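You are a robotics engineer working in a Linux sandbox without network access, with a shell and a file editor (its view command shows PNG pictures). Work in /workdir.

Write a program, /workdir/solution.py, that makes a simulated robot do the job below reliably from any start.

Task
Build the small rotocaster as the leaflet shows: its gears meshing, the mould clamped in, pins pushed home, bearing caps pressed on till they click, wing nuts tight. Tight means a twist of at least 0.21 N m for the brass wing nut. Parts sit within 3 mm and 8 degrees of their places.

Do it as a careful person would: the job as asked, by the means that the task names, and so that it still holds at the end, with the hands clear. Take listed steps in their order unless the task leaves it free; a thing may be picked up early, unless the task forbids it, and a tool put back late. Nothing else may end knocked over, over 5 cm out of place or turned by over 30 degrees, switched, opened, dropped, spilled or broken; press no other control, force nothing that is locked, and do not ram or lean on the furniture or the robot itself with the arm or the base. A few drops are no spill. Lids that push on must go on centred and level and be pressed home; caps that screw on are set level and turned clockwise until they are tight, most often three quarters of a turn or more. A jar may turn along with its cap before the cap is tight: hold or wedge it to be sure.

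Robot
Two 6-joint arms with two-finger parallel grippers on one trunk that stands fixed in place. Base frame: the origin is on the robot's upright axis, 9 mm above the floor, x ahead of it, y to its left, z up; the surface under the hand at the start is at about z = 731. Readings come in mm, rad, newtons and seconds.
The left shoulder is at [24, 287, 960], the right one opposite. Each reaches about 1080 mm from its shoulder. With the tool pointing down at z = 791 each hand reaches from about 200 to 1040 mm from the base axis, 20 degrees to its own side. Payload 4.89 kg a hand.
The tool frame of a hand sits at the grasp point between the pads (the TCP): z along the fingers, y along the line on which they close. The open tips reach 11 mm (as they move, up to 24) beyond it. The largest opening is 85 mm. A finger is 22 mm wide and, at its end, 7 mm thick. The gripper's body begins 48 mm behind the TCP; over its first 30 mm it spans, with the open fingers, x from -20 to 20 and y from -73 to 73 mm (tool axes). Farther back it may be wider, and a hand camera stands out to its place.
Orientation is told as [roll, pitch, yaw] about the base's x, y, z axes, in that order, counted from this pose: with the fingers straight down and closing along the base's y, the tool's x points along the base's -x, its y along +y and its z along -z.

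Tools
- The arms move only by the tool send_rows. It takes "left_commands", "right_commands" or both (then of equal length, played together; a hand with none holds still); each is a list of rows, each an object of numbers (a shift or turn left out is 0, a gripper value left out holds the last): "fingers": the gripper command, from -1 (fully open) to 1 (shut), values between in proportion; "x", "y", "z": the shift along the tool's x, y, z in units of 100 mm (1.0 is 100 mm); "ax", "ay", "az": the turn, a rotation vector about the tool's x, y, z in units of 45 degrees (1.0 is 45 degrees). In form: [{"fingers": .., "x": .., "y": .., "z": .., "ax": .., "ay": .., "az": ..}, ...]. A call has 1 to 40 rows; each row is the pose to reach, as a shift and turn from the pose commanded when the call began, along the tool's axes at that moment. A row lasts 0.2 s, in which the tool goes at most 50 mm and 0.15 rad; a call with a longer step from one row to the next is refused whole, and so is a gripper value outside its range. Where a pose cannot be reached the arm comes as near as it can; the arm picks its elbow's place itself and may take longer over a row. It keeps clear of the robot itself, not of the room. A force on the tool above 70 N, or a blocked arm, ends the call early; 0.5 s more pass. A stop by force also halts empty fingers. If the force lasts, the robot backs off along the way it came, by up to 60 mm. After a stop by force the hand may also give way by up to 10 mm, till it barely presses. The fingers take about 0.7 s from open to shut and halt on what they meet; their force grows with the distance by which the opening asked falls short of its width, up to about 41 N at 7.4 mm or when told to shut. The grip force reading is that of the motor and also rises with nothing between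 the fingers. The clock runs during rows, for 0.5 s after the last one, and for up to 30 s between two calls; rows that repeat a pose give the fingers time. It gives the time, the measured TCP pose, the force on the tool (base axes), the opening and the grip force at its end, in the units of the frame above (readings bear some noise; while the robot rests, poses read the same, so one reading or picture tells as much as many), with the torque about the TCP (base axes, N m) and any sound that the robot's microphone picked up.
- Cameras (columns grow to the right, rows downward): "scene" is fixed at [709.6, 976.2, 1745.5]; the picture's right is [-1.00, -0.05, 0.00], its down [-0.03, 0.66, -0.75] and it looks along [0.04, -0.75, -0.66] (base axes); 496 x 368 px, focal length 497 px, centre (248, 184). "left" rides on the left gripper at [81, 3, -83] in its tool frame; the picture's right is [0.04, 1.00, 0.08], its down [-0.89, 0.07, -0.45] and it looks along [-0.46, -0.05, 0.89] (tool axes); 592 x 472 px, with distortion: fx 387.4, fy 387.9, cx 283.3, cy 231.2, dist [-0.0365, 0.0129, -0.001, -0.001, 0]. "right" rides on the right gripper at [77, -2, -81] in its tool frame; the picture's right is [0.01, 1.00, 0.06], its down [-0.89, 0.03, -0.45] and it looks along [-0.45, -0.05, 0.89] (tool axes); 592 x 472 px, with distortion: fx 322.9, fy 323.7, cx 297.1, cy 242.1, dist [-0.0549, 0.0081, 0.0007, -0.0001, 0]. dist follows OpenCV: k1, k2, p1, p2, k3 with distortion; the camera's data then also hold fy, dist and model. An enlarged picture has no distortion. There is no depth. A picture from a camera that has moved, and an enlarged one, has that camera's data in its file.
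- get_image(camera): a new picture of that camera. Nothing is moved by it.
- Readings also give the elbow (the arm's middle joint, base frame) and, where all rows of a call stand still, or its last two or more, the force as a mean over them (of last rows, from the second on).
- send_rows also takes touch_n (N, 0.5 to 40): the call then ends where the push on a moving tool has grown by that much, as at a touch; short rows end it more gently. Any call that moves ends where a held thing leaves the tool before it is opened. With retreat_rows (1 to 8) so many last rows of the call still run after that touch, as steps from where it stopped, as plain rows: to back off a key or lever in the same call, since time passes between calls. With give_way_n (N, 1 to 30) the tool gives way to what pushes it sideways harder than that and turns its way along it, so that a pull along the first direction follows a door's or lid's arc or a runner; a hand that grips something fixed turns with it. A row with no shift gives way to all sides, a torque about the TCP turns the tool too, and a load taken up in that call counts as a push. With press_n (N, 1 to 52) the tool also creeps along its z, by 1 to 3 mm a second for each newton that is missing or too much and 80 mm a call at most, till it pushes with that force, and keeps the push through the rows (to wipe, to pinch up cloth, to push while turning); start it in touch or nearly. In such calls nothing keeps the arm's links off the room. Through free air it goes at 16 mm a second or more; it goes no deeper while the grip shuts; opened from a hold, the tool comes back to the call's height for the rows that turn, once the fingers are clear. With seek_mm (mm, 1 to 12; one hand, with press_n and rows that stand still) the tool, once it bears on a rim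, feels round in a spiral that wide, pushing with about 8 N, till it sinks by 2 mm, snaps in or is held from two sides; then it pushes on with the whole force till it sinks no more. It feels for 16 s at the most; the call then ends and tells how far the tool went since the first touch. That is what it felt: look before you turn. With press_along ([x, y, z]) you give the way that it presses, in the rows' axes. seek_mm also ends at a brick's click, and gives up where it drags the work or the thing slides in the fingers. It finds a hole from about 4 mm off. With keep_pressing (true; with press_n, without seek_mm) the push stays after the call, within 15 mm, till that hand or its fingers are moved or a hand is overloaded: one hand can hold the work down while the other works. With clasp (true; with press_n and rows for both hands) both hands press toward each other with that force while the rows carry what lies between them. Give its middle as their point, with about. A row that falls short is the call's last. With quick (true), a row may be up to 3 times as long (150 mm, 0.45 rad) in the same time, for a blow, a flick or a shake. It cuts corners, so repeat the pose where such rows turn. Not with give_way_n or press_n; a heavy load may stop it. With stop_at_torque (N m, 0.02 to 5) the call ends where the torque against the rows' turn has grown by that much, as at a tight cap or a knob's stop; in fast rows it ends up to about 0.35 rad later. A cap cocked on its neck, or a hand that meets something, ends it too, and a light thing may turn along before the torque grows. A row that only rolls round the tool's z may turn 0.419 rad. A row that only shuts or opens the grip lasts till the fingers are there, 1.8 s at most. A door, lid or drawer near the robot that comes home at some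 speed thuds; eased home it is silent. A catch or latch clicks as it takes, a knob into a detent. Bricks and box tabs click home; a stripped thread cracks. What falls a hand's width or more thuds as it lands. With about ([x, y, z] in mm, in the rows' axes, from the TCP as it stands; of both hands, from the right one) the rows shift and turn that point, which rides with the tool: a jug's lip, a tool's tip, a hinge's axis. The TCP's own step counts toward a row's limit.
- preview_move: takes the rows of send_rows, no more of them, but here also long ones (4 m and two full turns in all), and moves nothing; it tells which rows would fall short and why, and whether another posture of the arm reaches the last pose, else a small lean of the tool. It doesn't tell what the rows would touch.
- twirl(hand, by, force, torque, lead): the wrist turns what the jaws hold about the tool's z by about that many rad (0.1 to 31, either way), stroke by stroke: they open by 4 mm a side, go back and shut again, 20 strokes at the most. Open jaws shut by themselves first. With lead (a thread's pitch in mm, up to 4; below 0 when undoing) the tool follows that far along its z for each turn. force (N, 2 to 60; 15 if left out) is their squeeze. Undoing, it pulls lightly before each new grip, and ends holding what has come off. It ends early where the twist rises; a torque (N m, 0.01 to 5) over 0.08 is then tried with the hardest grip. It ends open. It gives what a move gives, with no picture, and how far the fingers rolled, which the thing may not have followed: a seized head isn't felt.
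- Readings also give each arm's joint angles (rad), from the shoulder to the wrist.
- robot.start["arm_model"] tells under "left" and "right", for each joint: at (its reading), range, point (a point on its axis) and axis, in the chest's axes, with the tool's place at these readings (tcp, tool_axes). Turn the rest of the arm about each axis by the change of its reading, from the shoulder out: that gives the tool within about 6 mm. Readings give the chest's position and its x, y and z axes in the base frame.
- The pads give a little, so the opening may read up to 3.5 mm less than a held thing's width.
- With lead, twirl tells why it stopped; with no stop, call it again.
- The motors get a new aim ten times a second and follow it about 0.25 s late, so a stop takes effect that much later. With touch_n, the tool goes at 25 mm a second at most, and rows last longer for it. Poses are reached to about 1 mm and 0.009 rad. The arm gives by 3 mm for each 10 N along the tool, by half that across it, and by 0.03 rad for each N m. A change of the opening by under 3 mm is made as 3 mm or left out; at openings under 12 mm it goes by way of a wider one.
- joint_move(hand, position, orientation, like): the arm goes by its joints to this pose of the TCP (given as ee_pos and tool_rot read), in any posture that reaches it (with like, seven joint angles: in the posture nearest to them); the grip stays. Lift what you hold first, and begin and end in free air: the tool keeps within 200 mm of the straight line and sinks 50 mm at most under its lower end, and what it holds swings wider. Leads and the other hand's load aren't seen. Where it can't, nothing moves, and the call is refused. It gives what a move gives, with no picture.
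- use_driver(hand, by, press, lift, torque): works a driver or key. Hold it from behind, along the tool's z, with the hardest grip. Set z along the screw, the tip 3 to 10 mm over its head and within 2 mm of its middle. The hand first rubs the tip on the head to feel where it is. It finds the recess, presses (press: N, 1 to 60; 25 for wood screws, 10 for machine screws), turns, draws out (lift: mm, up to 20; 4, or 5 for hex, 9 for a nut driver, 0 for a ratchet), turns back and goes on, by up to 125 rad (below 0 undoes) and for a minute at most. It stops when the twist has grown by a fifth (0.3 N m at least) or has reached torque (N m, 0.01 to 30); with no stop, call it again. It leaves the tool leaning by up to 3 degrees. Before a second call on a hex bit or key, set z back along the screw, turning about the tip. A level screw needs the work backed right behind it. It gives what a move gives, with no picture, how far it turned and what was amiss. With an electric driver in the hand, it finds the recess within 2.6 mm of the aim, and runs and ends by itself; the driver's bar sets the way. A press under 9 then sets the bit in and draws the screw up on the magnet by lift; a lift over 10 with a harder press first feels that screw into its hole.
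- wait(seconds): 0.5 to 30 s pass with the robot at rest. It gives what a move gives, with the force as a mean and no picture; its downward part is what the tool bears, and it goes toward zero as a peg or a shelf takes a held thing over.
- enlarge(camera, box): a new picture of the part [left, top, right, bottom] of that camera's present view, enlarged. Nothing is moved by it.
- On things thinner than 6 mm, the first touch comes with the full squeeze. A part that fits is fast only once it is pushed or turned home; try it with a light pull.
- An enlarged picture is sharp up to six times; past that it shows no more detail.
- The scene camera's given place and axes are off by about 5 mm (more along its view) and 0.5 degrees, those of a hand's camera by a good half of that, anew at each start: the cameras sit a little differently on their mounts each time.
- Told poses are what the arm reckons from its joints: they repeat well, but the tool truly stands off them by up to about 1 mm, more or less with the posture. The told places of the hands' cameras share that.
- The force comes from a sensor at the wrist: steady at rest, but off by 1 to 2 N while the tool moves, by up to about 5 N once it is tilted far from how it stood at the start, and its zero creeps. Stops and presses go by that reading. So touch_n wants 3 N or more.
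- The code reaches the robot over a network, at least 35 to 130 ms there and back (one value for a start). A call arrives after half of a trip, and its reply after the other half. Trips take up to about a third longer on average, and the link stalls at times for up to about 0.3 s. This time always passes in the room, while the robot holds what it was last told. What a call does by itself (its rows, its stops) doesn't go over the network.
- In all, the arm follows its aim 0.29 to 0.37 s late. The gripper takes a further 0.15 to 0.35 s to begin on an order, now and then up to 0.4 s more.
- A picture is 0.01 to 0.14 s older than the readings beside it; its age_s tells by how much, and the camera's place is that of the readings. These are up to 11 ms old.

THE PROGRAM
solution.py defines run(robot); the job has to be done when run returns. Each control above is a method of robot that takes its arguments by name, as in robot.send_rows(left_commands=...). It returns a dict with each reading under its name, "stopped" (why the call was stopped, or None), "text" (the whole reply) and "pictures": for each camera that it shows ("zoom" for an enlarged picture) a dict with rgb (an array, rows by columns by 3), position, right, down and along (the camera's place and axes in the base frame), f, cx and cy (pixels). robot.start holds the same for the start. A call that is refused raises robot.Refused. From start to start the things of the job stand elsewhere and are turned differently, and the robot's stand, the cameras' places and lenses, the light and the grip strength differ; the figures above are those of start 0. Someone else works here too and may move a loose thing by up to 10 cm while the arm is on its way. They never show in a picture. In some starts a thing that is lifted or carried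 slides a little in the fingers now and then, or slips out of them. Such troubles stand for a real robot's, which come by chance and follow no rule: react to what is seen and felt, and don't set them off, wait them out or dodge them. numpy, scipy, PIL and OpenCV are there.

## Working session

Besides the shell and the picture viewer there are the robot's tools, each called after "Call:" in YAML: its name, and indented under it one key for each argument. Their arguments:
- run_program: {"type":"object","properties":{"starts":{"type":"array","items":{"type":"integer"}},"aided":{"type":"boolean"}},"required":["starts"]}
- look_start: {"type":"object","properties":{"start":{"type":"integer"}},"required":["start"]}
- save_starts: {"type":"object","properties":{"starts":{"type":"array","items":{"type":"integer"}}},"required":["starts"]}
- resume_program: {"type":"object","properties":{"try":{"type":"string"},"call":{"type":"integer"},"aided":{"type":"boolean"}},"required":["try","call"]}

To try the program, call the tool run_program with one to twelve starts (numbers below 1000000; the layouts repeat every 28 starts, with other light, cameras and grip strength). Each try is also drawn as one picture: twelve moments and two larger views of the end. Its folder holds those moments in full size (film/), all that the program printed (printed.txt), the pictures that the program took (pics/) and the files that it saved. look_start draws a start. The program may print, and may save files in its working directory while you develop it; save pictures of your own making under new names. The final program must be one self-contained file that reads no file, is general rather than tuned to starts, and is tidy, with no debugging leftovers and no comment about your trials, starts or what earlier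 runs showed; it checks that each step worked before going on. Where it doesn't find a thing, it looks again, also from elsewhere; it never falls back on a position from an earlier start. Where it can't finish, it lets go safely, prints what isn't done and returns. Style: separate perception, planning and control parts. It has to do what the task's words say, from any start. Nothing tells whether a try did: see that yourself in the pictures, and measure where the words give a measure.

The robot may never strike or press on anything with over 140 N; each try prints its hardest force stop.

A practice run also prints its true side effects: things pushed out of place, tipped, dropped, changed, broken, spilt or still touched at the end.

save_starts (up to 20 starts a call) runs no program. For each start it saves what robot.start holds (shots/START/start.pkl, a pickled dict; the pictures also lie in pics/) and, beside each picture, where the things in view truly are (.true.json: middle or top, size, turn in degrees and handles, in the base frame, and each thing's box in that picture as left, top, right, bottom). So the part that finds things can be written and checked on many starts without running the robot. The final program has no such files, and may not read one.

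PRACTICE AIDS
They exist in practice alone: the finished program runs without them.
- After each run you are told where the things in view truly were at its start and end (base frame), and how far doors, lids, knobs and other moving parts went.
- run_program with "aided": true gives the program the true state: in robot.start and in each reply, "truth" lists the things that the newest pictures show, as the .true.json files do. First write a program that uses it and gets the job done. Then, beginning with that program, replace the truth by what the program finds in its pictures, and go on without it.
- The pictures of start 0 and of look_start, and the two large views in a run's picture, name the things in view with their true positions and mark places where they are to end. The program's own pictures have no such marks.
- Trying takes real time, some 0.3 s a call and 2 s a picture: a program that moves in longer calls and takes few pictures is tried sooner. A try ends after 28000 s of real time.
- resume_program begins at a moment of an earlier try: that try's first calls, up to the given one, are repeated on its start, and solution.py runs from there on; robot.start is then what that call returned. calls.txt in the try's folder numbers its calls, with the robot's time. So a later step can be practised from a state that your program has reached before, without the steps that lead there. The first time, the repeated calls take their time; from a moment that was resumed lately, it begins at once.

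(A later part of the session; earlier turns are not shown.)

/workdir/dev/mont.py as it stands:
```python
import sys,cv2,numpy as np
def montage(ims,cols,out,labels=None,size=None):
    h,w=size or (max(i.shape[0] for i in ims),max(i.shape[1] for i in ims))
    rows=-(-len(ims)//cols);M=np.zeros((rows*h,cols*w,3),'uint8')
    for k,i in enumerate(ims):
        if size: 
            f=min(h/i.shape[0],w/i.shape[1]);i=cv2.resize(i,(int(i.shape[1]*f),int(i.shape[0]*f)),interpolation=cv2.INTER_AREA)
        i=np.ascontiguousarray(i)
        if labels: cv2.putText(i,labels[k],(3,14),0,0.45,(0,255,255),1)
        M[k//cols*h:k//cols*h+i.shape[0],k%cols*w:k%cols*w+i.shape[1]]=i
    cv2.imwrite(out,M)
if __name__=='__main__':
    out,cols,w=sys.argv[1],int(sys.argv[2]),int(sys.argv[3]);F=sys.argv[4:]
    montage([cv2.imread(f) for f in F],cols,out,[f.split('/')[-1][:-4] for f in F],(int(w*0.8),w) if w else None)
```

```bash
cd /workdir; cat src/50_planning.py src/55_grasps.py src/60_control.py
```

```text
# ======================================================================================================================
# Planning: ways for the arms, and places to look from
# ======================================================================================================================

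ROW_SHIFT, ROW_TURN = 45.0, 0.135
MARGIN = 18.0


def glide(model, start, goal):
    """Poses, one to a row, along which the tool's place, its pointing and the last joint all change evenly."""
    ends = np.array([np.r_[tool[:3, 3], tool[:3, 2], model.roll(tool)] for tool in (start, goal)])
    count = int(norm(goal[:3, 3] - start[:3, 3]) / ROW_SHIFT) + 1
    while True:
        poses = [model.tool(state[:3], unit(state[3:6]), state[6]) for state in np.linspace(*ends, count + 1)]
        widest = max(norm(difference(a, b)[3:]) for a, b in itertools.pairwise(poses))
        if widest < ROW_TURN or count > 150:
            return poses[1:]
        count = int(count * widest / ROW_TURN) + 1


def within_reach(model, tool):
    """The pose, drawn in toward the arm's root as far as it takes to reach it."""
    pointing, roll, inward = tool[:3, 2], model.roll(tool), unit((model.root - tool[:3, 3]) * (1, 1, 0))
    for _ in range(20):
        if model.slack(tool) < 8:
            tool = model.tool(tool[:3, 3] + 12 * inward, pointing, roll)
    return tool


def backed_off(tool, distance):
    return tool @ pose(-distance * Z)


def strain(model, tools):
    """How awkward poses are for an arm: by their lean, the stretch and the roll; endless where out of reach."""
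    lean = np.arccos(np.clip(-tools[..., 2, 2], -1, 1))
    return (lean / 0.7) ** 2 + np.maximum(0, 50 - model.slack(tools)) / 45 + (model.roll(tools) / 4.5) ** 2 + np.where(
        model.slack(tools) < 0, np.inf, 0)


class Surroundings:
    """What one arm has to keep clear of."""

    def __init__(self, world, arm, without=(), with_other=True):
        self.arm = arm
        self.boxes = world.obstacles([arm.held, *without])
        if with_other:
            other = arm.other.body()
            self.boxes = Boxes.join([self.boxes, replace(other, radii=other.radii + 20)])

    def gap(self, tool, width=None):
        """The room about the arm and its load at a pose; below zero also where the pose is out of reach."""
        arm = self.arm
        if arm.model.slack(tool) < -2 or tool[0, 3] < 330:
            return -np.inf
        load = [arm.held.at(tool @ arm.hold).boxes] if arm.held else []
        return Boxes.join([arm.body(tool, width), *load]).gap(self.boxes, MARGIN)

    def route(self, goal, width=None):
        """Poses, one to a row, that lead the arm to the goal, or None."""
        model, start = self.arm.model, self.arm.aim
        ends = [(tool[:3, 3], self.gap(tool, width)) for tool in (start, goal)]
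        if ends[1][1] < 0.5:
            return None

        def is_clear(tool):
            needed = min(MARGIN, *(max(gap, -3) - 1 + 0.12 * max(0, norm(tool[:3, 3] - end) - 40) for end, gap in ends))
            return self.gap(tool, width) >= needed

        for stops in self._detours(start, goal):
            poses = [tool for a, b in itertools.pairwise([start, *stops, goal]) for tool in glide(model, a, b)]
            if all(map(is_clear, poses)) and all(is_clear(between(a, b, share)) for share in (1 / 3, 2 / 3)
                                                 for a, b in itertools.pairwise([start, *poses])):
                return poses
        return None

    def _detours(self, start, goal):
        model, level = self.arm.model, max(start[2, 3], goal[2, 3])
        yield []
        for rise, back in itertools.product((0, 50, 110, 180, 260), (0, 70)):
            outs = [backed_off(tool, back) for tool in (start, goal)]
            ups = [within_reach(model, shifted(tool, max(0, level + rise - tool[2, 3]) * Z)) for tool in outs]
            yield [outs[0], *ups, outs[1]] if back else ups
        dice = np.random.default_rng(0)
        for _ in range(60):
            rise = dice.uniform(30, 250)
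            yield [within_reach(model, shifted(tool, np.r_[dice.normal(0, spread, 2), level + rise - tool[2, 3]]))
                   for tool, spread in ((start, 15), (start, 100), (goal, 100), (goal, 15))]


def parking_pose(arm, floor):
    return tool_down((470, 560 * arm.model.side, floor + 330))


def viewing_poses(world, arm, parts, focus, distance=260.0, apart_from=None):
    """Yields poses from which the arm's camera sees the parts about a point, the best first.

    A view from across the line of another eye is preferred. With no parts it is the table's view that counts.
    """
    bearings = [(a * DEG, e * DEG) for a in range(0, 360, 20) for e in (18, 33, 50, 70)]
    outward = np.array([(np.cos(a) * np.cos(e), np.sin(a) * np.cos(e), np.sin(e)) for a, e in bearings])
    spins = np.array([turn(k * np.pi / 6 * Z) @ turn(0.25 * Y) for k in range(12)])
    tools = np.tile(np.eye(4), (len(outward), 2, len(spins), 1, 1))
    tools[..., :3, :3] = frame_along(-outward)[:, None, None] @ spins
    distances = np.array([distance, distance + 110])[:, None]
    tools[..., :3, 3] = focus + distances[..., None] * outward[:, None, None] - tools[..., :3, :3] @ arm.mount[:3, 3]
    effort = (np.maximum(norm(tools[..., :3, 3] - arm.aim[:3, 3]) / ROW_SHIFT, norm(tools[..., :3, 2] - arm.aim[:3, 2])
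                         / ROW_TURN + np.abs(arm.model.roll(tools) - arm.model.roll(arm.aim)) / ROW_TURN) / 45
              + (distances - distance) / 600 + np.where(arm.model.slack(tools) < 10, np.inf, 0))
    useful = np.isfinite(effort).any((1, 2))
    tools, effort, outward = tools[useful], effort[useful], outward[useful]
    screens = [arm.other.body(), *world.parts]
    spots = np.array([(x, y, 8) for x in range(-80, 81, 40) for y in range(-80, 81, 40)])
    patches = [] if parts else [(np.r_[focus[:2], world.floor] + spots, np.tile(Z, (len(spots), 1)))]
    for part in parts:
        points, normals = apply(part.pose, part.shape.faces[0]), part.shape.faces[1] @ part.pose[:3, :3].T
        near = np.nonzero(norm(points - focus) < norm(points - focus).min() + 70)[0]
        near = near[::len(near) // 70 + 1]
        patches.append((points[near] + 0.5 * normals[near], normals[near]))
    for points, normals in patches:
        shown = np.array([np.maximum(normals @ way, 0)[~np.any(
            [screen.blocks(focus + distance * way, points) for screen in screens], 0)].sum() for way in outward]) + 0.1
        effort -= np.log(shown)[:, None, None] / np.sqrt(len(patches))
    if apart_from is not None:
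        effort -= 1.5 * np.log(norm(cross(outward, unit(apart_from - focus))) + 0.01)[:, None, None]
    surroundings = Surroundings(world, arm)
    for k in np.argsort(effort, axis=None)[:np.isfinite(effort).sum()]:
        if surroundings.gap(tools.reshape(-1, 4, 4)[k]) >= MARGIN:
            yield tools.reshape(-1, 4, 4)[k]
# ======================================================================================================================
# Planning: grasps, places to set parts down, and the machine's site
# ======================================================================================================================

APPROACH = 55.0


@dataclass
class Grasps:
    """Ways to hold a part: the tool's poses in its frame, the widths held and how poor each is.

    With a skew, the hand comes turned about the upright, and the closing fingers turn the part into line.
    """
    frames: np.ndarray
    widths: np.ndarray
    costs: np.ndarray
    points: np.ndarray
    skews: np.ndarray

    def __getitem__(self, index):
        return Grasps(self.frames[index], self.widths[index], self.costs[index], self.points[index], self.skews[index])

    def tools(self, frame, skewed=False):
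        tools = frame @ self.frames
        if skewed:
            pivots, spins = apply(frame, self.points), Rotation.from_rotvec(self.skews[..., None] * Z).as_matrix()
            tools[..., :3, 3] -= pivots
            tools[..., :3, :] = spins @ tools[..., :3, :]
            tools[..., :3, 3] += pivots
        return tools


@lru_cache(maxsize=None)
def all_grasps(name, scale, skews=(0.0,)):
    pinches = {}
    for pinch, same in itertools.product(KIT[name].pinches, Part(name, scale, np.eye(4)).same_poses(np.eye(4))):
        point, axis = apply(same, np.multiply(pinch.point, scale)), same[:3, :3] @ pinch.axis
        pinches[tuple(np.r_[point, np.abs(axis)].round(1))] = Pinch(point, axis, pinch.width * scale, pinch.cost)
    rows = []
    for pinch, side, angle in itertools.product(pinches.values(), SIDES, range(0, 360, 10)):
        closing = side * pinch.axis
        pointing = turn(angle * DEG * closing) @ frame_along(closing)[:, 0]
        axes = np.stack([cross(closing, pointing), closing, pointing], 1)
        for depth, skew in itertools.product((11, 8, 6, 4, 2, 0, -2.5), skews):
            rows.append((pose(pinch.point + (depth - tip_reach(pinch.width)) * pointing, axes), pinch.width,
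                         pinch.cost + (11 - depth) / 6 + 12 * abs(skew), pinch.point, skew))
    return Grasps(*map(np.array, zip(*rows)))


@dataclass
class Station:
    """A grasp at work in one place: the part's pose, the tool's, the opening for coming and going, and its cost."""
    frame: np.ndarray
    tool: np.ndarray
    opening: float
    cost: float


@dataclass
class Transfer:
    """How an arm takes a part and where it puts it."""
    arm: object
    grasp: Grasps
    pick: Station
    put: Station

    @property
    def cost(self):
        return self.grasp.costs + self.pick.cost + self.put.cost


class Place:
    """A pose at which an arm is to take or leave a part, which leaves or comes by the lead."""

    def __init__(self, world, arm, part, frame, lead, is_pick=False, room=2.5, lean=np.pi / 2):
        self.world, self.arm, self.part, self.frame, self.lead = world, arm, part, frame, lead
        self.is_pick, self.room, self.lean = is_pick, room, lean

    @cached_property
    def obstacles(self):
        return self.world.obstacles([self.part], with_table=False)

    def costs(self, grasps):
        """What each grasp costs here, by the arm's reach and the table alone."""
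        model, tools = self.arm.model, grasps.tools(self.frame, self.is_pick)
        led = tools.copy()
        led[:, :3, 3] += self.lead
        lowest = np.zeros(len(tools))
        for width in np.unique(grasps.widths):
            corners = gripper_boxes(round(width)).corners.reshape(-1, 3)
            lowest[grasps.widths == width] = (tools[grasps.widths == width, 2, :3] @ corners.T).min(1)
        sound = ((lowest + tools[:, 2, 3] > self.world.floor + 1.3) & (model.slack(led) > 0)
                 & (model.slack(backed_off(tools, APPROACH)) > 0) & (-tools[:, 2, 2] > np.cos(self.lean) - 1e-3))
        return np.where(sound, strain(model, tools), np.inf)

    def station(self, grasp, cost):
        """The grasp at work here, or None where there is no room for it."""
        tool, own = grasp.tools(self.frame, self.is_pick), self.part.at(self.frame).boxes
        if gripper_boxes(round(grasp.widths + 3)).moved(grasp.frames).gap(self.part.shape.boxes, 2) < 0.5:
            return None
        skew = abs(grasp.skews) * self.is_pick
        for spare in (18, 11, 6):
            opening = grasp.widths / np.cos(skew) + 22 * np.tan(skew) + spare
            if opening > WIDEST or gripper_boxes(round(opening)).moved(tool).gap(own, 3) < 2:
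                continue
            if all(self.arm.body(at, opening).gap(self.obstacles, 5) > self.room for at in (
                    tool, backed_off(tool, APPROACH / 2), backed_off(tool, APPROACH), shifted(tool, self.lead))):
                return Station(self.frame, tool, opening, cost)
        return None

    def best(self, grasps, most):
        """The cheapest grasps that have room here, one for each way of pointing, with their stations."""
        costs, chosen = self.costs(grasps), {}
        for k in np.argsort(costs + grasps.costs)[:min(np.isfinite(costs).sum(), 1500)]:
            key = tuple(np.r_[grasps.frames[k, :3, 1:3].ravel(), grasps.skews[k]].round(2))
            if len(chosen) < most and key not in chosen and (station := self.station(grasps[k], costs[k])):
                chosen[key] = k, station
        return grasps[[k for k, _ in chosen.values()]], [station for _, station in chosen.values()]


def pick_place(world, arm, part):
    return Place(world, arm, part, part.pose, 30 * Z, is_pick=True)


def seat_places(world, arm, part, seat):
    host = world.host(seat)
    lead = -seat.direction(host) * (seat.depth + 20)
    lean = 0.05 if seat.name == "wing nut" else 1.0
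    return [Place(world, arm, part, frame, lead, room=1.2, lean=lean) for frame in part.same_poses(seat.frame(host))]


def cheapest_transfer(pairs, grasps, limit=np.inf, tries=700):
    """The cheapest transfer among pairs of places to pick from and to put at, or None."""
    costs = np.array([(pick.costs(grasps), put.costs(grasps)) for pick, put in pairs])
    totals = costs.sum(1) + grasps.costs
    for index in np.argsort(totals, axis=None)[:min((totals < limit).sum(), tries)]:
        pair, k = np.unravel_index(index, totals.shape)
        pick = pairs[pair][0].station(grasps[k], costs[pair, 0, k])
        put = pick and pairs[pair][1].station(grasps[k], costs[pair, 1, k])
        if put:
            return Transfer(pairs[pair][0].arm, grasps[k], pick, put)
    return None


def transfer_to_seat(world, arms, part, seat, limit=np.inf):
    pairs = [(pick_place(world, arm, part), put) for arm in arms for put in seat_places(world, arm, part, seat)]
    return cheapest_transfer(pairs, all_grasps(part.name, round(part.scale, 4)), limit)


def free_spots(world, part, kept_free, toward):
    """Yields poses at which the part can stand upright and well apart from all else, those near a point first."""
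    others = world.obstacles([part], with_table=False)
    places = np.array([(x, y, world.floor) for x in range(560, 1000, 30) for y in range(-840, 841, 30)])
    crowded = world.table.covered([other for other in world.parts if other is not part], 30)
    places = places[~crowded[tuple(world.table.grid.index(places).T)] & (world.table.room_at(places[:, None]) > 40)]
    for position in sorted(places, key=lambda place: norm(place[:2] - toward[:2])):
        spots = [laid_down(part, turn(yaw * DEG * Z), position) for yaw in range(0, 360, 30)]
        spots = [spot.pose for spot in spots if world.table.room_at(spot.corners) > 25
                 and spot.boxes.gap(kept_free) > 10 and spot.boxes.gap(others) > 28]
        if spots:
            yield spots


def transfer_aside(world, arms, part, kept_free, seat=None):
    """A transfer to a free spot on the table: one from which the part can go to the seat, or else a handy one."""
    scale = round(part.scale, 4)
    plain, skewed = all_grasps(part.name, scale), all_grasps(part.name, scale, (0.0, -0.25, 0.25, -0.5, 0.5))
    picks = [(arm, *pick_place(world, arm, part).best(plain, 60)) for arm in arms]
    if not any(stations for _, _, stations in picks):
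        picks = [(arm, *pick_place(world, arm, part).best(skewed, 60)) for arm in arms]
    sequels = [(arm, *place.best(plain, 20)) for arm in arms for place in (
        seat_places(world, arm, part, seat) if seat else [Place(
            world, arm, part, laid_down(part, np.eye(3), np.r_[600, 0, world.floor + 260]).pose, Z)])]
    picks, sequels = ([entry for entry in entries if entry[2]] for entries in (picks, sequels))

    def cheapest(entries, spots):
        options = []
        for (arm, grasps, stations), spot in itertools.product(entries, spots):
            place = Place(world, arm, part, spot, 30 * Z, room=4)
            options += [(cost + grasps.costs[k] + stations[k].cost, place, grasps, k, stations[k], cost)
                        for k, cost in enumerate(place.costs(grasps)) if cost < np.inf]
        for _, place, grasps, k, station, cost in sorted(options, key=lambda option: option[0])[:6]:
            if there := place.station(grasps[k], cost):
                return Transfer(place.arm, grasps[k], station, there)
        return None

    best, least = None, np.inf
    toward = np.r_[700, 0] if seat else np.r_[min(part.centre[0], 750), part.centre[1]]
    for count, spots in enumerate(free_spots(world, part, kept_free, toward) if picks and sequels else []):
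        for spot in spots:
            first = cheapest(picks, [spot])
            second = first and first.cost < least and cheapest(sequels, [spot])
            if second and first.cost + second.cost + count / 20 < least:
                best, least = first, first.cost + second.cost + count / 20
        if least < 6 + count / 3:
            break
    return best


def working_room(base, with_ends=True):
    """The room that the machine and the hands at work on it take up."""
    solids = [box(350, 200, (0, 250)), box(350, 250, (90, 250))]
    if with_ends:
        solids += [box(440, 90, (27, 70)), box(520, 60, (27, 70)), box(540, 110, (70, 110)), box(590, 190, (110, 250))]
    return Boxes.of([replace(s, centre=s.centre * base.scale, half=s.half * base.scale) for s in solids]).moved(base.pose)


def swept_room(base, site):
    return Boxes.join([working_room(base.at(between(base.pose, site, share)), False) for share in np.linspace(0, 1, 5)])


def choose_site(world, arms):
    """A pose for the base, with the crank's end to the left, that both arms work at with ease and that is soon cleared."""
    options = []
    for x, y, yaw in itertools.product(range(660, 841, 20), range(-200, 201, 25), range(70, 111, 5)):
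        site = pose((x, y, world.floor), turn(yaw * DEG * Z))
        studs, ends = (np.array([tool_down(point) for point in apply(site, world.scale * np.array(points))])
                       for points in ([(0, 47, 230), (0, -47, 230)], [(200, 0, 150), (-200, 0, 150)]))
        slack = min(np.max([arm.model.slack(studs) for arm in arms], 0).min(),
                    *(arm.model.slack(end) for arm, end in zip(arms, ends)))
        if slack > 25 and world.table.room_at(world.base.at(site).corners) > 20:
            options.append((max(0, 80 - slack) / 25 + ((y + 40) / 90) ** 2 + ((yaw - 90) / 20) ** 2, site))
    best, least = None, np.inf
    for cost, site in sorted(options, key=lambda option: option[0]):
        if cost < least:
            taken = Boxes.join([swept_room(world.base, site), working_room(world.base.at(site))])
            cost += sum(0.5 + part.shape.radius / 55 for part in world.loose() if part.boxes.gap(taken, 10) < 8)
            if cost < least:
                best, least = site, cost
    return best
# ======================================================================================================================
# Control: the arms
# ======================================================================================================================

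MOST_ROWS = 40


def steps_between(start, goal, shift=ROW_SHIFT, angle=ROW_TURN):
    """Poses, one to a row, on the straight way from the start to the goal."""
    way = difference(goal, start)
    count = int(max(norm(way[:3]) / shift, norm(way[3:]) / angle)) + 1
    return [between(start, goal, (k + 1) / count) for k in range(count)]


class Arm:
    """One arm with its gripper and its camera. The aim is its commanded pose, the tool its measured one."""

    def __init__(self, rig, hand):
        self.rig, self.hand = rig, hand
        self.model = ArmModel(hand, rig.robot.start)
        self.held, self.hold = None, None
        self.read(rig.robot.start)
        self.aim = self.tool
        self.camera = Camera()
        self.lens = View(rig.robot.start["pictures"][hand], self.camera, None)
        self.mount = inverse(self.tool) @ self.lens.told

    def read(self, reply):
        self.tool = tool_down(reply[f"{self.hand}_ee_pos"], *reply[f"{self.hand}_tool_rot"])
        self.width = reply[f"{self.hand}_width"]
        self.force = np.array(reply.get(f"{self.hand}_mean force", reply[f"{self.hand}_wrist_force"]))
        self.torque = np.array(reply[f"{self.hand}_wrist_torque"])
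        self.carry_along()

    def carry_along(self):
        if self.held:
            self.held.pose = self.tool @ self.hold

    def take(self, part):
        """Notes that the part, as it now stands, rides with the tool."""
        self.held, self.hold = part, inverse(self.tool) @ part.pose

    @property
    def other(self):
        return next(arm for arm in self.rig.arms if arm is not self)

    @property
    def eye(self):
        return (self.tool @ self.mount)[:3, 3]

    def body(self, tool=None, width=None):
        tool, width = self.tool if tool is None else tool, self.width if width is None else width
        return Boxes.join([gripper_boxes(round(width)).moved(tool), self.model.links(tool)])

    def rows(self, poses, opening=None):
        rows = []
        for frame in poses:
            step = inverse(self.aim) @ frame
            values = np.r_[step[:3, 3] / 100, turn_vector(step[:3, :3]) / (45 * DEG)]
            rows.append(dict(zip(("x", "y", "z", "ax", "ay", "az"), values.tolist())))
            if opening is not None:
                rows[-1]["fingers"] = float(np.clip(1 - 2 * opening / WIDEST, -1, 1))
        return rows

    def follow(self, poses, opening=None, rest=0, **options):
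        """Goes through the poses, one to a row, and rests for some rows. Tells why it was stopped, if it was."""
        return self.rig.follow({self: poses + poses[-1:] * rest}, opening, **options)

    def move(self, goal, speed=ROW_SHIFT, **options):
        """Takes the aim straight to the goal, at so many mm a row."""
        return self.follow(steps_between(self.aim, goal, speed, min(ROW_TURN, speed / 150)), **options)

    def steer(self, goal, speed=15, rest=2, **options):
        """Takes the measured tool, which must be at rest, straight to the goal."""
        self.aim = self.tool
        return self.move(goal, speed, rest=rest, **options)

    def shift(self, way, speed=15, **options):
        return self.move(shifted(self.aim, way), speed, **options)

    def rest(self, rows=2):
        return self.follow([self.aim] * rows)

    def set_fingers(self, opening):
        return self.follow([self.aim] * 2, opening)

    def look(self, points=None, margin=12.0):
        """A view of all that the camera sees, or one enlarged about the given points."""
        low, high = np.zeros(2), self.lens.size
        if points is not None:
            local = apply(inverse(self.tool @ self.mount @ self.camera.frame), points)
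            scale = self.lens.focal / np.maximum(local[:, 2:], 20)
            low, high = (np.clip(pick((local[:, :2] + way * margin) * scale, 0) + self.lens.middle, 0, self.lens.size)
                         for pick, way in ((np.min, -1), (np.max, 1)))
            half = self.lens.size * max(*((high - low) / self.lens.size), 1 / 6) / 2
            middle = np.clip((low + high) / 2, half, self.lens.size - half)
            low, high = middle - half, middle + half
        reply = self.rig.robot.enlarge(camera=self.hand, box=[round(float(v)) for v in (*low, *high)])
        picture = reply["pictures"]["zoom"]
        self.tool = camera_frame(picture) @ inverse(self.mount)
        self.carry_along()
        return View(picture, self.camera, Boxes.join([arm.body() for arm in self.rig.arms]))


class Rig:
    """The robot with its two arms."""

    def __init__(self, robot):
        self.robot = robot
        self.arms = [Arm(self, hand) for hand in HANDS]
        self.heard = ""

    def call(self, control, **arguments):
        try:
            reply = getattr(self.robot, control)(**arguments)
        except self.robot.Refused as refusal:
            raise Setback(f"the robot refused a move: {refusal}") from refusal
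        for arm in self.arms:
            arm.read(reply)
        self.heard = reply["text"]
        return reply["stopped"]

    def follow(self, ways, opening=None, **options):
        """Plays the arms' lists of poses together."""
        length = max(map(len, ways.values()))
        for first in range(0, length, MOST_ROWS):
            pieces = {arm: (way + way[-1:] * (length - len(way)))[first:first + MOST_ROWS] for arm, way in ways.items()}
            stopped = self.call("send_rows", **options,
                                **{f"{arm.hand}_commands": arm.rows(piece, opening) for arm, piece in pieces.items()})
            for arm, piece in pieces.items():
                arm.aim = arm.tool if stopped else piece[-1]
            if stopped:
                return stopped
        return None
```

```bash
cd /workdir; cat src/45_search.py; cat dev/lib.py dev/ed.py dev/sv.py dev/plan1.py dev/det1.py solution.py
```

```text
# ======================================================================================================================
# Perception: colours, finding the parts and mapping the table
# ======================================================================================================================

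# Each material's tints lie about a line in (red less green, green less blue): its ends, its width, and the least
# and most lightness against the table's.
TINTS = {
    "pine": ((0.04, 0.12), (0.14, 0.31), 0.085, -0.7, 9), "beech": ((0.2, 0.26), (0.36, 0.42), 0.125, -1, 9),
    "steel": ((0, -0.02), (0, 0.05), 0.08, -0.5, 9), "white": ((0, 0), (0.02, 0.05), 0.08, -0.3, 9),
    "black": ((-0.04, -0.17), (0, 0.02), 0.09, -9, 0.05), "brass": ((0.08, 0.42), (0.38, 0.9), 0.16, -9, 9),
    "orange": ((0.52, 0.47), (0.76, 1), 0.18, -9, 9), "yellow": ((0.14, 0.55), (0.28, 0.95), 0.14, -0.7, 9),
    "red": ((0.7, 0), (1.5, 0.03), 0.25, -9, 9), "blue": ((-0.27, -0.35), (-0.42, -0.75), 0.2, -9, 9),
}


def tints(colours):
    lightness = colours.mean(-1) + 3
    red, green, blue = np.moveaxis(colours, -1, 0) / lightness
    return np.stack([red - green, green - blue, np.log(lightness)], -1)


def learn_colours(camera, views):
    """Takes white from the lightest pixels and the table's colour from the greenish ones."""
    colours = np.concatenate([view.pyramid[2].reshape(-1, 3) for view in views if view.camera is camera])
    colours = colours[colours.max(1) < 250]
    white = np.median(colours[colours.min(1) >= np.percentile(colours.min(1), 97)], 0)
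    camera.white = white / white.mean()
    seen = tints(colours / camera.white)
    greenness = seen[:, 1] - 3 * seen[:, 0]
    camera.table = np.median(seen[greenness > np.percentile(greenness, 60)], 0)


def likeness(colours, camera, material):
    """How well colours go with a material, from 0 to 1."""
    seen = tints(colours / camera.white)
    start, end, width, darkest, lightest = TINTS.get(material, (0.7 * camera.table[:2], 1.3 * camera.table[:2], 0.07, -9, 9))
    offset, line = seen[..., :2] - np.float32(start), np.float32(end) - np.float32(start)
    offset -= np.clip(offset @ line / (line @ line), 0, 1)[..., None] * line
    lightness = seen[..., 2] - camera.table[2]
    misfit = dot(offset, offset) / width ** 2 + ((lightness - np.clip(lightness, darkest, lightest)) / 0.25) ** 2
    return 1 / (1 + misfit ** 2)


def likeness_image(view, material):
    if material not in view.likenesses:
        view.likenesses[material] = np.uint8(255 * likeness(view.pyramid[0], view.camera, material))
    return view.likenesses[material].astype(np.float32) / 255


def face_likenesses(part, views, parts):
    """For each material of the part that is in view, how well its faces show it, and a weight."""
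    points, normals, materials = part.shape.faces
    points, normals = apply(part.pose, points + 0.3 * normals), normals @ part.pose[:3, :3].T
    values = {material: [] for material in set(materials)}
    for view in views:
        seen = dot(normals, unit(view.eye - points)) > 0.3
        seen[seen] = view.sees(points[seen], {part, *parts})
        colours = sample(view.pyramid[0], view.project(points[seen]))
        for material in set(materials[seen]):
            values[material].extend(likeness(colours[materials[seen] == material], view.camera, material))
    return np.array([(np.mean(group), np.sqrt(len(group))) for group in values.values() if group]).reshape(-1, 2).T


def colour_match(part, views, parts):
    likenesses, weights = face_likenesses(part, views, parts)
    return likenesses @ weights / (weights.sum() + 1e-9)


def colour_evidence(part, views, parts):
    likenesses, weights = face_likenesses(part, views, parts)
    return (likenesses - 0.35) @ weights


def open_pixels(view, parts):
    """A mask of the pixels that show neither the robot nor one of the parts."""
    mask = np.ones(view.rgb.shape[:2], np.float32)
    corners = Boxes.join([view.screens] + [part.boxes for part in parts]).corners
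    ahead = apply(inverse(view.frame), corners)[..., 2] > 15
    for pixels, keep in zip(view.project(corners), ahead):
        if keep.sum() > 3:
            cv2.fillConvexPoly(mask, cv2.convexHull(np.int32(pixels[keep].round())), 0)
    return cv2.erode(mask, np.ones((5, 5)))


@dataclass
class Grid:
    """Square cells over a level area; rows run along x and columns along y."""
    low: np.ndarray
    high: np.ndarray
    cell: float

    @property
    def size(self):
        return tuple(int(n) for n in (self.high - self.low) / self.cell)

    def position(self, index):
        return self.low + self.cell * np.asarray(index, float)

    def index(self, points):
        return np.int32(np.round((points[..., :2] - self.low) / self.cell))

    def warp(self, view, image, height):
        """The image as it falls on the grid at a height."""
        optics = np.array([[view.focal, 0, view.middle[0]], [0, view.focal, view.middle[1]], [0, 0, 1]])
        plane = np.array([[0, self.cell, self.low[0]], [self.cell, 0, self.low[1]], [0, 0, height], [0, 0, 1]])
        mapping = optics @ inverse(view.frame)[:3] @ plane
        warped = cv2.warpPerspective(image, mapping, self.size[::-1], flags=cv2.INTER_LINEAR | cv2.WARP_INVERSE_MAP)
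        rows, columns = np.ogrid[:self.size[0], :self.size[1]]
        return warped * (mapping[2, 0] * columns + mapping[2, 1] * rows + mapping[2, 2] > 0)


def laid_down(part, rotation, position):
    """The part turned as given, with its middle over a position and its lowest point at that height."""
    frame = pose(position - rotation @ part.shape.centre, rotation)
    return part.at(shifted(frame, (position[2] + part.at(frame).boxes.reach(-Z)) * Z))


def stencil(part, cell):
    """The height of the part's broadest top, and a kernel that favours its cut there and an empty rim around it."""
    points, normals, materials = part.shape.faces
    tops = (normals @ part.pose[2, :3] > 0.9) & (materials == part.shape.material)
    height = np.median(apply(part.pose, points[tops if tops.mean() > 0.03 else slice(None)])[:, 2]) - 1.5
    rim = int(np.clip(part.shape.radius / 5, 6, 14) / cell) + 1
    steps = np.arange(-int(part.shape.radius / cell) - rim, int(part.shape.radius / cell) + rim + 1) * cell
    plane = np.stack(np.meshgrid(steps, steps, [height], indexing="ij"), -1).reshape(-1, 3)
    inside = np.float32(part.shape.contains(apply(inverse(part.pose), plane), part.shape.material))
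    inside = inside.reshape(len(steps), -1)
    around = cv2.dilate(inside, cv2.getStructuringElement(cv2.MORPH_ELLIPSE, (2 * rim + 1,) * 2)) - inside
    return height, inside / inside.sum() - 0.8 * around / around.sum()


def agreed(grid, height, masks, image_of):
    """For each cell at a height, how well all views that see it agree on a likeness."""
    count = sum(grid.warp(view, mask, height) for view, mask in masks.items())
    total = sum(grid.warp(view, mask * np.log1p(np.clip(8 * image_of(view) - 0.7, 0, 5)), height)
                for view, mask in masks.items())
    return np.expm1((total + 0.08) / (count + 0.1)) / 5


def likely_places(blank, attitude, floor, area, masks):
    """Yields (score, part) for the best places of a part in one attitude, by where its foot and top may be."""
    grid = Grid(*area, max(1.5, 0.75 * blank.kind.spacing))
    height, kernel = stencil(laid_down(blank, attitude, floor * Z), grid.cell)
    shown = agreed(grid, height, masks, lambda view: likeness_image(view, blank.shape.material))
    if height > floor + 30:
        shown = np.minimum(shown, agreed(grid, floor + 3, masks, lambda view: 1 - likeness_image(view, "table")))
    best, best_yaw = np.zeros((2, *grid.size), np.float32)
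    for yaw in np.arange(0, 360, 4 if blank.shape.radius > 55 else 10):
        spin = cv2.getRotationMatrix2D((len(kernel) // 2,) * 2, float(yaw), 1)
        scores = cv2.filter2D(shown, -1, cv2.warpAffine(kernel, spin, kernel.shape), borderType=cv2.BORDER_CONSTANT)
        best_yaw[scores > best] = yaw * DEG
        best = np.maximum(best, scores)
    for _ in range(3 + 3 * blank.kind.count):
        peak = np.unravel_index(best.argmax(), best.shape)
        if best[peak] > 0.2:
            yield best[peak], laid_down(blank, turn(best_yaw[peak] * Z) @ attitude, np.r_[grid.position(peak), floor])
        cv2.circle(best, (int(peak[1]), int(peak[0])), int(max(15, blank.shape.radius / 3) / grid.cell), 0, -1)


def quarter_turns(part):
    """The part turned about the upright line through the middle of its main material."""
    points, _, materials = part.shape.faces
    middle = apply(part.pose, points[materials == part.shape.material].mean(0))
    return [part.at(nudged(part.pose, np.r_[0, 0, 0, k * np.pi / 2 * Z], middle)) for k in range(4)]


def facing(views, part, most=8):
    """The nearest of the views that show the part."""
    showing = [view for view in views if view.sees(np.r_[part.corners, part.centre[None]], []).mean() > 0.3]
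    return sorted(showing, key=lambda view: norm(view.eye - part.centre) / view.focal)[:most]


def fitted(part, views, known, scale_doubt=1e-9):
    """A copy of the lying part, fitted to the views, with the quality of that fit: (quality, part)."""
    part = part.at(part.pose)
    guess = Guess([part], (10, 10, 0.02, 1e-5, 1e-5, 0.3))
    fit([guess], views, known, np.geomspace(np.clip(part.shape.radius / 14, 4, 14), 1.2, 6), scale_doubt=scale_doubt)
    return guess.agreement * colour_match(part, views, known), part


def best_fit(part, views, known, scale_doubt=1e-9):
    """Fits the part from its best quarter turn and, while that leaves doubt, from places round about."""
    views = facing(views, part)
    part = max(quarter_turns(part), key=lambda turned: colour_evidence(turned, views, known))
    quality, part = fitted(part, views, known, scale_doubt)
    last = 0.03
    while last + 0.05 < quality < 0.6:
        last = quality
        steps = [np.r_[side * 9 * axis, 0, 0, 0] for axis in part.pose[:3, :3].T if abs(axis[2]) < 0.5 for side in SIDES]
        steps += [np.r_[0, 0, 0, side * 0.25 * Z] for side in (-1, 0, 1)]
        quality, part = max((fitted(part.at(nudged(part.pose, step, part.centre)), views, known, scale_doubt)
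                             for step in steps), key=lambda entry: entry[0])
    return quality, part


def find(blank, count, floor, area, views, known, allowed, attitudes=(np.eye(3),), scale_doubt=1e-9):
    """What may be up to so many parts like the blank besides the known ones, as (quality, part), best first."""
    masks = {view: open_pixels(view, known) for view in views}
    places = [place for attitude in attitudes for place in likely_places(blank, attitude, floor, area, masks)]
    found = []
    for part in [part for _, part in sorted(places, key=lambda place: -place[0]) if allowed(part)][:8]:
        sure = [other for quality, other in found if quality > 0.6]
        if len(sure) < count and all(part.boxes.gap(other.boxes) > 0 for other in sure):
            found.append(best_fit(part, views, known + sure, scale_doubt))
    return sorted(found, key=lambda entry: -entry[0])


class TableMap:
    """Where the table is bare, and boxes around whatever else stands on it besides the parts."""

    def __init__(self, area, floor, views, parts):
        self.grid = Grid(*area, 5.0)
        bare = np.max([self.grid.warp(view, likeness_image(view, "table"), floor) for view in views], 0) > 0.5
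        seen = np.max([self.grid.warp(view, open_pixels(view, parts), floor) for view in views], 0) > 0.5
        _, labels, stats, _ = cv2.connectedComponentsWithStats(
            cv2.morphologyEx(np.uint8(bare), cv2.MORPH_OPEN, np.ones((5, 5))))
        outline = cv2.convexHull(cv2.findNonZero(np.uint8(labels == 1 + stats[1:, cv2.CC_STAT_AREA].argmax())))
        self.top = cv2.fillConvexPoly(np.zeros(bare.shape, np.uint8), outline, 1)
        strange = cv2.morphologyEx(np.uint8(self.top & seen & ~bare & ~self.covered(parts, 30)), cv2.MORPH_OPEN,
                                   np.ones((5, 5)))
        self.room = cv2.distanceTransform(self.top & ~strange, cv2.DIST_L2, 3) * self.grid.cell
        self.strangers = list(self._boxes_around(strange, floor))

    def covered(self, parts, margin):
        mask = np.zeros(self.grid.size, np.uint8)
        for part in parts:
            cv2.fillConvexPoly(mask, cv2.convexHull(self.grid.index(part.corners)[:, ::-1].copy()), 1)
        return cv2.distanceTransform(1 - mask, cv2.DIST_L2, 3) <= margin / self.grid.cell

    def _boxes_around(self, mask, floor, strip=8):
        for column in range(0, mask.shape[1], strip):
            for left, top, width, height, _ in cv2.connectedComponentsWithStats(mask[:, column:column + strip])[2][1:]:
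                low = self.grid.position((top - 0.5, column + left - 0.5))
                high = low + self.grid.cell * np.array([height, width])
                yield box((low[0], high[0]), (low[1], high[1]), (floor, floor + min(320, 1.5 * (high[0] - low[0]))))

    def _cells(self, points):
        return tuple(np.moveaxis(np.clip(self.grid.index(points), 0, np.subtract(self.grid.size, 1)), -1, 0))

    def holds(self, point):
        return bool(self.top[self._cells(point)])

    def room_at(self, points):
        """The least distance of the points from the table's edge and from strange things."""
        return self.room[self._cells(points)].min(-1)
import glob,pickle,sys,time,os
sys.path.insert(0,'/workdir/dev')
for _f in sorted(glob.glob('/workdir/src/*.py')): exec(compile(open(_f).read(),_f,'exec'))
from mont import montage
from truth import truth
np.set_printoptions(suppress=True,linewidth=160,precision=2)

T0=time.time()
def trace(*a): print(f'[{time.time()-T0:.0f}]',*[round(float(x),2) if isinstance(x,(float,np.floating)) else x for x in a],flush=True)
import glob
def sub(prefix,old,new,count=1):
    p=glob.glob(f'/workdir/src/{prefix}*.py')[0] if prefix[0].isdigit() else prefix;s=open(p).read()
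    assert old in s,('missing',p,old[:60]); assert count!=1 or s.count(old)==1,('ambiguous',p,old[:60])
    open(p,'w').write(s.replace(old,new))
def redef(prefix,head,new):
    """replace the def/class starting with head (incl. indentation) by new"""
    p=glob.glob(f'/workdir/src/{prefix}*.py')[0];L=open(p).read().split('\n')
    I=[i for i,l in enumerate(L) if l.startswith(head)];assert len(I)==1,(head,I);i=I[0];ind=len(head)-len(head.lstrip());j=i+1
    while j<len(L) and (not L[j].strip() or len(L[j])-len(L[j].lstrip())>ind): j+=1
    while not L[j-1].strip(): j-=1
    if not new:
        while not L[i-1].strip(): i-=1
    L[i:j]=new.strip('\n').split('\n') if new else [];open(p,'w').write('\n'.join(L))
from lib import *
NAME={'caster base':'base','caster upright':'upright','locking pin':'pin','loading rest':'rest','outer frame':'outer frame','inner frame':'inner frame','trial mould':'mould','clamp bar':'clamp bar','caster crank':'crank','long bearing cap':'long cap','short bearing cap':'short cap','brass wing nut':'wing nut'}
STARTS=[0,1,2,4,5,9,11,13,14,16,19,23]
def tool_of(r,h): return pose(r[h+'_ee_pos'],Rotation.from_euler('xyz',r[h+'_tool_rot']).as_matrix()@np.diag([-1.,1,-1]))
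def survey(s):
    S=pickle.load(open(glob.glob(f'/workdir/runs/*_start{s}/survey.pkl')[-1],'rb'));M={h:Camera() for h in HANDS}
    V=[View(p,M[p['hand']],Boxes.join([gripper_boxes(85).moved(tool_of(p['read'],h)) for h in HANDS])) for p in S]
    for v,p in zip(V,S): v.hand=p['hand']
    return V,M
def true_parts(s):
    T=truth(s);sc=[t['size'][0]/340 for t in T if t['name']=='caster base'][0];P=[]
    for t in T:
        if t['name'] not in NAME: continue
        p=Part(NAME[t['name']],sc,np.eye(4));R=turn(Z*t['yaw']*DEG);p.pose=pose(t['centre']-R@p.shape.centre,R);P.append(p)
    return P
def draw(v,parts,others=None,floor=None,r=10,up=1):
    im=cv2.resize(v.rgb[...,::-1],None,fx=up,fy=up,interpolation=cv2.INTER_CUBIC)
    for p in parts:
        P,_=visible_edges(v,p,others or parts,floor)
        for u in (v.project(apply(p.pose,P))+.5)*up-.5: cv2.circle(im,tuple((u*16).astype(int).tolist()),r,(255,0,255),-1,cv2.LINE_AA,4)
    return im
STARTS=[0,2,3,6,11,12,14,16,20,22,25,27]
def survey(s):
    S=pickle.load(open(sorted(glob.glob(f'/workdir/runs/*_start{s}/views.pkl'))[-1],'rb'));M={h:Camera() for h in HANDS};V=[]
    for d in S:
        v=View.__new__(View);v.__dict__.update(d);v.camera=M[v.hand];v.screens=Boxes(**v.screens);V.append(v)
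    return V,M
# offline dry run of the planner on the true layouts
import lib
from sv import *
cv2.setNumThreads(1)
class R: pass
def world_of(s):
    w=World.__new__(World);w.parts=true_parts(s)
    if os.path.exists(f'../tmp/world{s}.pkl'): w=pickle.load(open(f'../tmp/world{s}.pkl','rb'))[0]
    else:
        S=glob.glob(f'/workdir/runs/008_start{s}/survey.pkl')
        if not S: return None
        O=pickle.load(open('../tmp/col.pkl','rb'))[s];w.parts=[Part(n,w.parts[0].scale,p) for n,_,p in O[1]];w.floor=np.median([-p.boxes.reach(-Z) for p in w.parts])
        for p in w.parts: p.pose=laid_down(p,turn(np.arctan2(p.pose[1,0],p.pose[0,0])*Z),np.r_[p.centre[:2],w.floor]).pose
        M={h:Camera(O[2][h]) for h in HANDS};V=[View(p,M[p['hand']],Boxes.join([gripper_boxes(85).moved(tool_of(p['read'],h)) for h in HANDS])) for p in pickle.load(open(S[0],'rb'))]
        for c in M.values(): learn_colours(c,V)
        w.table=TableMap(WORK_AREA,w.floor,V,w.parts);w.base=w.named('base')[0]
    w.machine=[w.base];w.base.pose=max(w.base.same_poses(w.base.pose),key=lambda f:f[1,0]);return w
def d(t): return f'{t.arm.hand[0]}{t.cost:.1f}/{np.arccos(-t.pick.tool[2,2]*.99999)/DEG:.0f}'+('s' if t.grasp.skews else '')
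for s in map(int,sys.argv[1:]):
    w=world_of(s)
    if not w: continue
    t0=time.time();r=R();r.start=pickle.load(open(f'../shots/{s}/start.pkl','rb'));arms=Rig(r).arms
    site=choose_site(w,arms);txt=f'{s} site {site[:2,3]} '
    free=Boxes.join([swept_room(w.base,site),working_room(w.base.at(site))])
    def clear(room,free):
        global txt
        for p in sorted(w.loose(),key=lambda p:p.shape.radius):
            if p.boxes.gap(room)<3:
                t=transfer_aside(w,arms,p,free);txt+=f'[{p.name[:5]} {d(t) if t else "FAIL"}]'
                if t: p.pose=t.put.frame
    clear(swept_room(w.base,site),free)
    t=cheapest_transfer([(Place(w,a,w.base,w.base.pose,Z),Place(w,a,w.base,site,Z)) for a in arms],all_grasps('base',round(w.scale,4)));txt+=f' drag {d(t) if t else "FAIL"} '
    w.base.pose=site;free=working_room(w.base);clear(free,free)
    for seat in SEATS:
        for k in range(3):
            L=w.loose(seat.name)
            if not L: break
            T=[(t.cost,t,p) for p in L if (t:=transfer_to_seat(w,arms,p,seat,7))]
            if T:
                _,t,p=min(T,key=lambda e:e[0]);txt+=f' {seat.name[:2]}:{d(t)}' if t.cost>3.5 else ' '+t.arm.hand[0];p.pose=seat.frame(w.host(seat));w.machine.append(p);break
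            t=transfer_aside(w,arms,L[0],free,seat);txt+=f' <{seat.name} {d(t) if t else "FAIL"}>'
            if t: L[0].pose=t.put.frame
            else: p=L[0];p.pose=seat.frame(w.host(seat));w.machine.append(p);break
    print(txt,round(time.time()-t0),flush=True)
import lib
from sv import *
cv2.setNumThreads(1)
for s in (list(map(int,sys.argv[1:])) or STARTS):
    F={};lib.trace=lambda _,n,q,c:F.setdefault(n,[]).append((q,c))
    t0=time.time();V,M=survey(s);T=true_parts(s);w=World(list(M.values()),V)
    txt=''
    for n,L in F.items():
        A=[]
        for q,c in L:
            if all(norm(c-o)>40 for _,o in A): A.append((q,c))
        txt+=n[:5]+':'+' '.join(f'{q*100:.0f}' for q,_ in A[:KIT[n].count+1])+'|'
    e=[min([norm(p.centre-t.centre) for p in w.named(t.name)] or [999]) for t in T]
    print(s,txt,w.missing(),T[np.argmax(e)].name,round(max(e),1),round(w.scale,4),round(time.time()-t0),flush=True)
    pickle.dump((w,M),open(f'../tmp/world{s}.pkl','wb'))
exec(open('/workdir/dev/lib.py').read())
def glide(model,a,b):
    ra,rb=model.roll(a),model.roll(b)
    n=int(max(norm(b[:3,3]-a[:3,3])/45,(abs(rb-ra)+norm(a[:3,2]-b[:3,2])+.3)/.135))+1
    return [model.tool(a[:3,3]*(1-t)+b[:3,3]*t,unit(a[:3,2]*(1-t)+b[:3,2]*t),ra*(1-t)+rb*t) for t in np.arange(1,n+1)/n]
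def run(robot):
    rig=Rig(robot);out=[]
    for x,y,z,roll,pitch,yaw in [(735,140,1090,0,10,0),(835,150,1055,0,-3,0),(840,400,1055,0,-3,0),(840,650,1055,0,-3,0),(735,650,1090,0,10,0),(735,390,1090,0,10,0),
            (640,330,980,0,-45,0),(740,330,990,0,0,95),(760,330,990,0,0,160),(740,400,990,-15,0,-90),(760,260,1000,25,15,0)]:
        G={a:tool_down((x,y*a.model.side,z),roll*DEG*a.model.side,pitch*DEG,yaw*DEG*a.model.side) for a in rig.arms}
        st=rig.follow({a:glide(a.model,a.aim,g)+[g]*3 for a,g in G.items()})
        for a in rig.arms:
            e=difference(a.tool,G[a])
            if st or norm(e[:3])>2 or a.model.slack(G[a])<0: print(a.hand,x,y,st,e,a.model.slack(G[a]))
            v=a.look();v.hand=a.hand;out.append(dict(v.__dict__,camera=None,screens=v.screens.__dict__))
    pickle.dump(out,open('views.pkl','wb'))
```

View /workdir/start0/pics/000_scene.png

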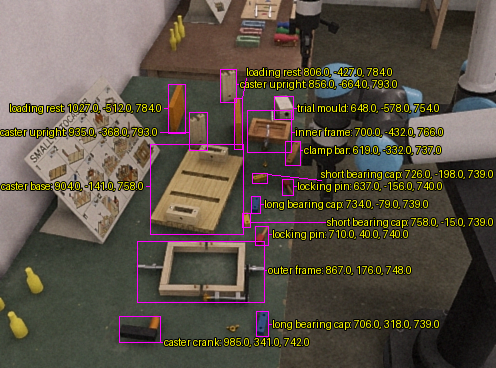

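```bash
cd /workdir; ls tmp | head -80; python3 dev/mont.py tmp/leafall.png 2 700 tmp/leaf0.png tmp/leaf1.png tmp/leaf2.png tmp/leaf3.png
```

```text
a.png
b.png
c.png
cad.pkl
col.pkl
leaf0.png
leaf1.png
leaf2.png
leaf3.png
m0.png
m1.png
mount7.pkl
world0.pkl
world11.pkl
world12.pkl
world14.pkl
world16.pkl
world2.pkl
world20.pkl
world22.pkl
world25.pkl
world27.pkl
world3.pkl
world6.pkl
```

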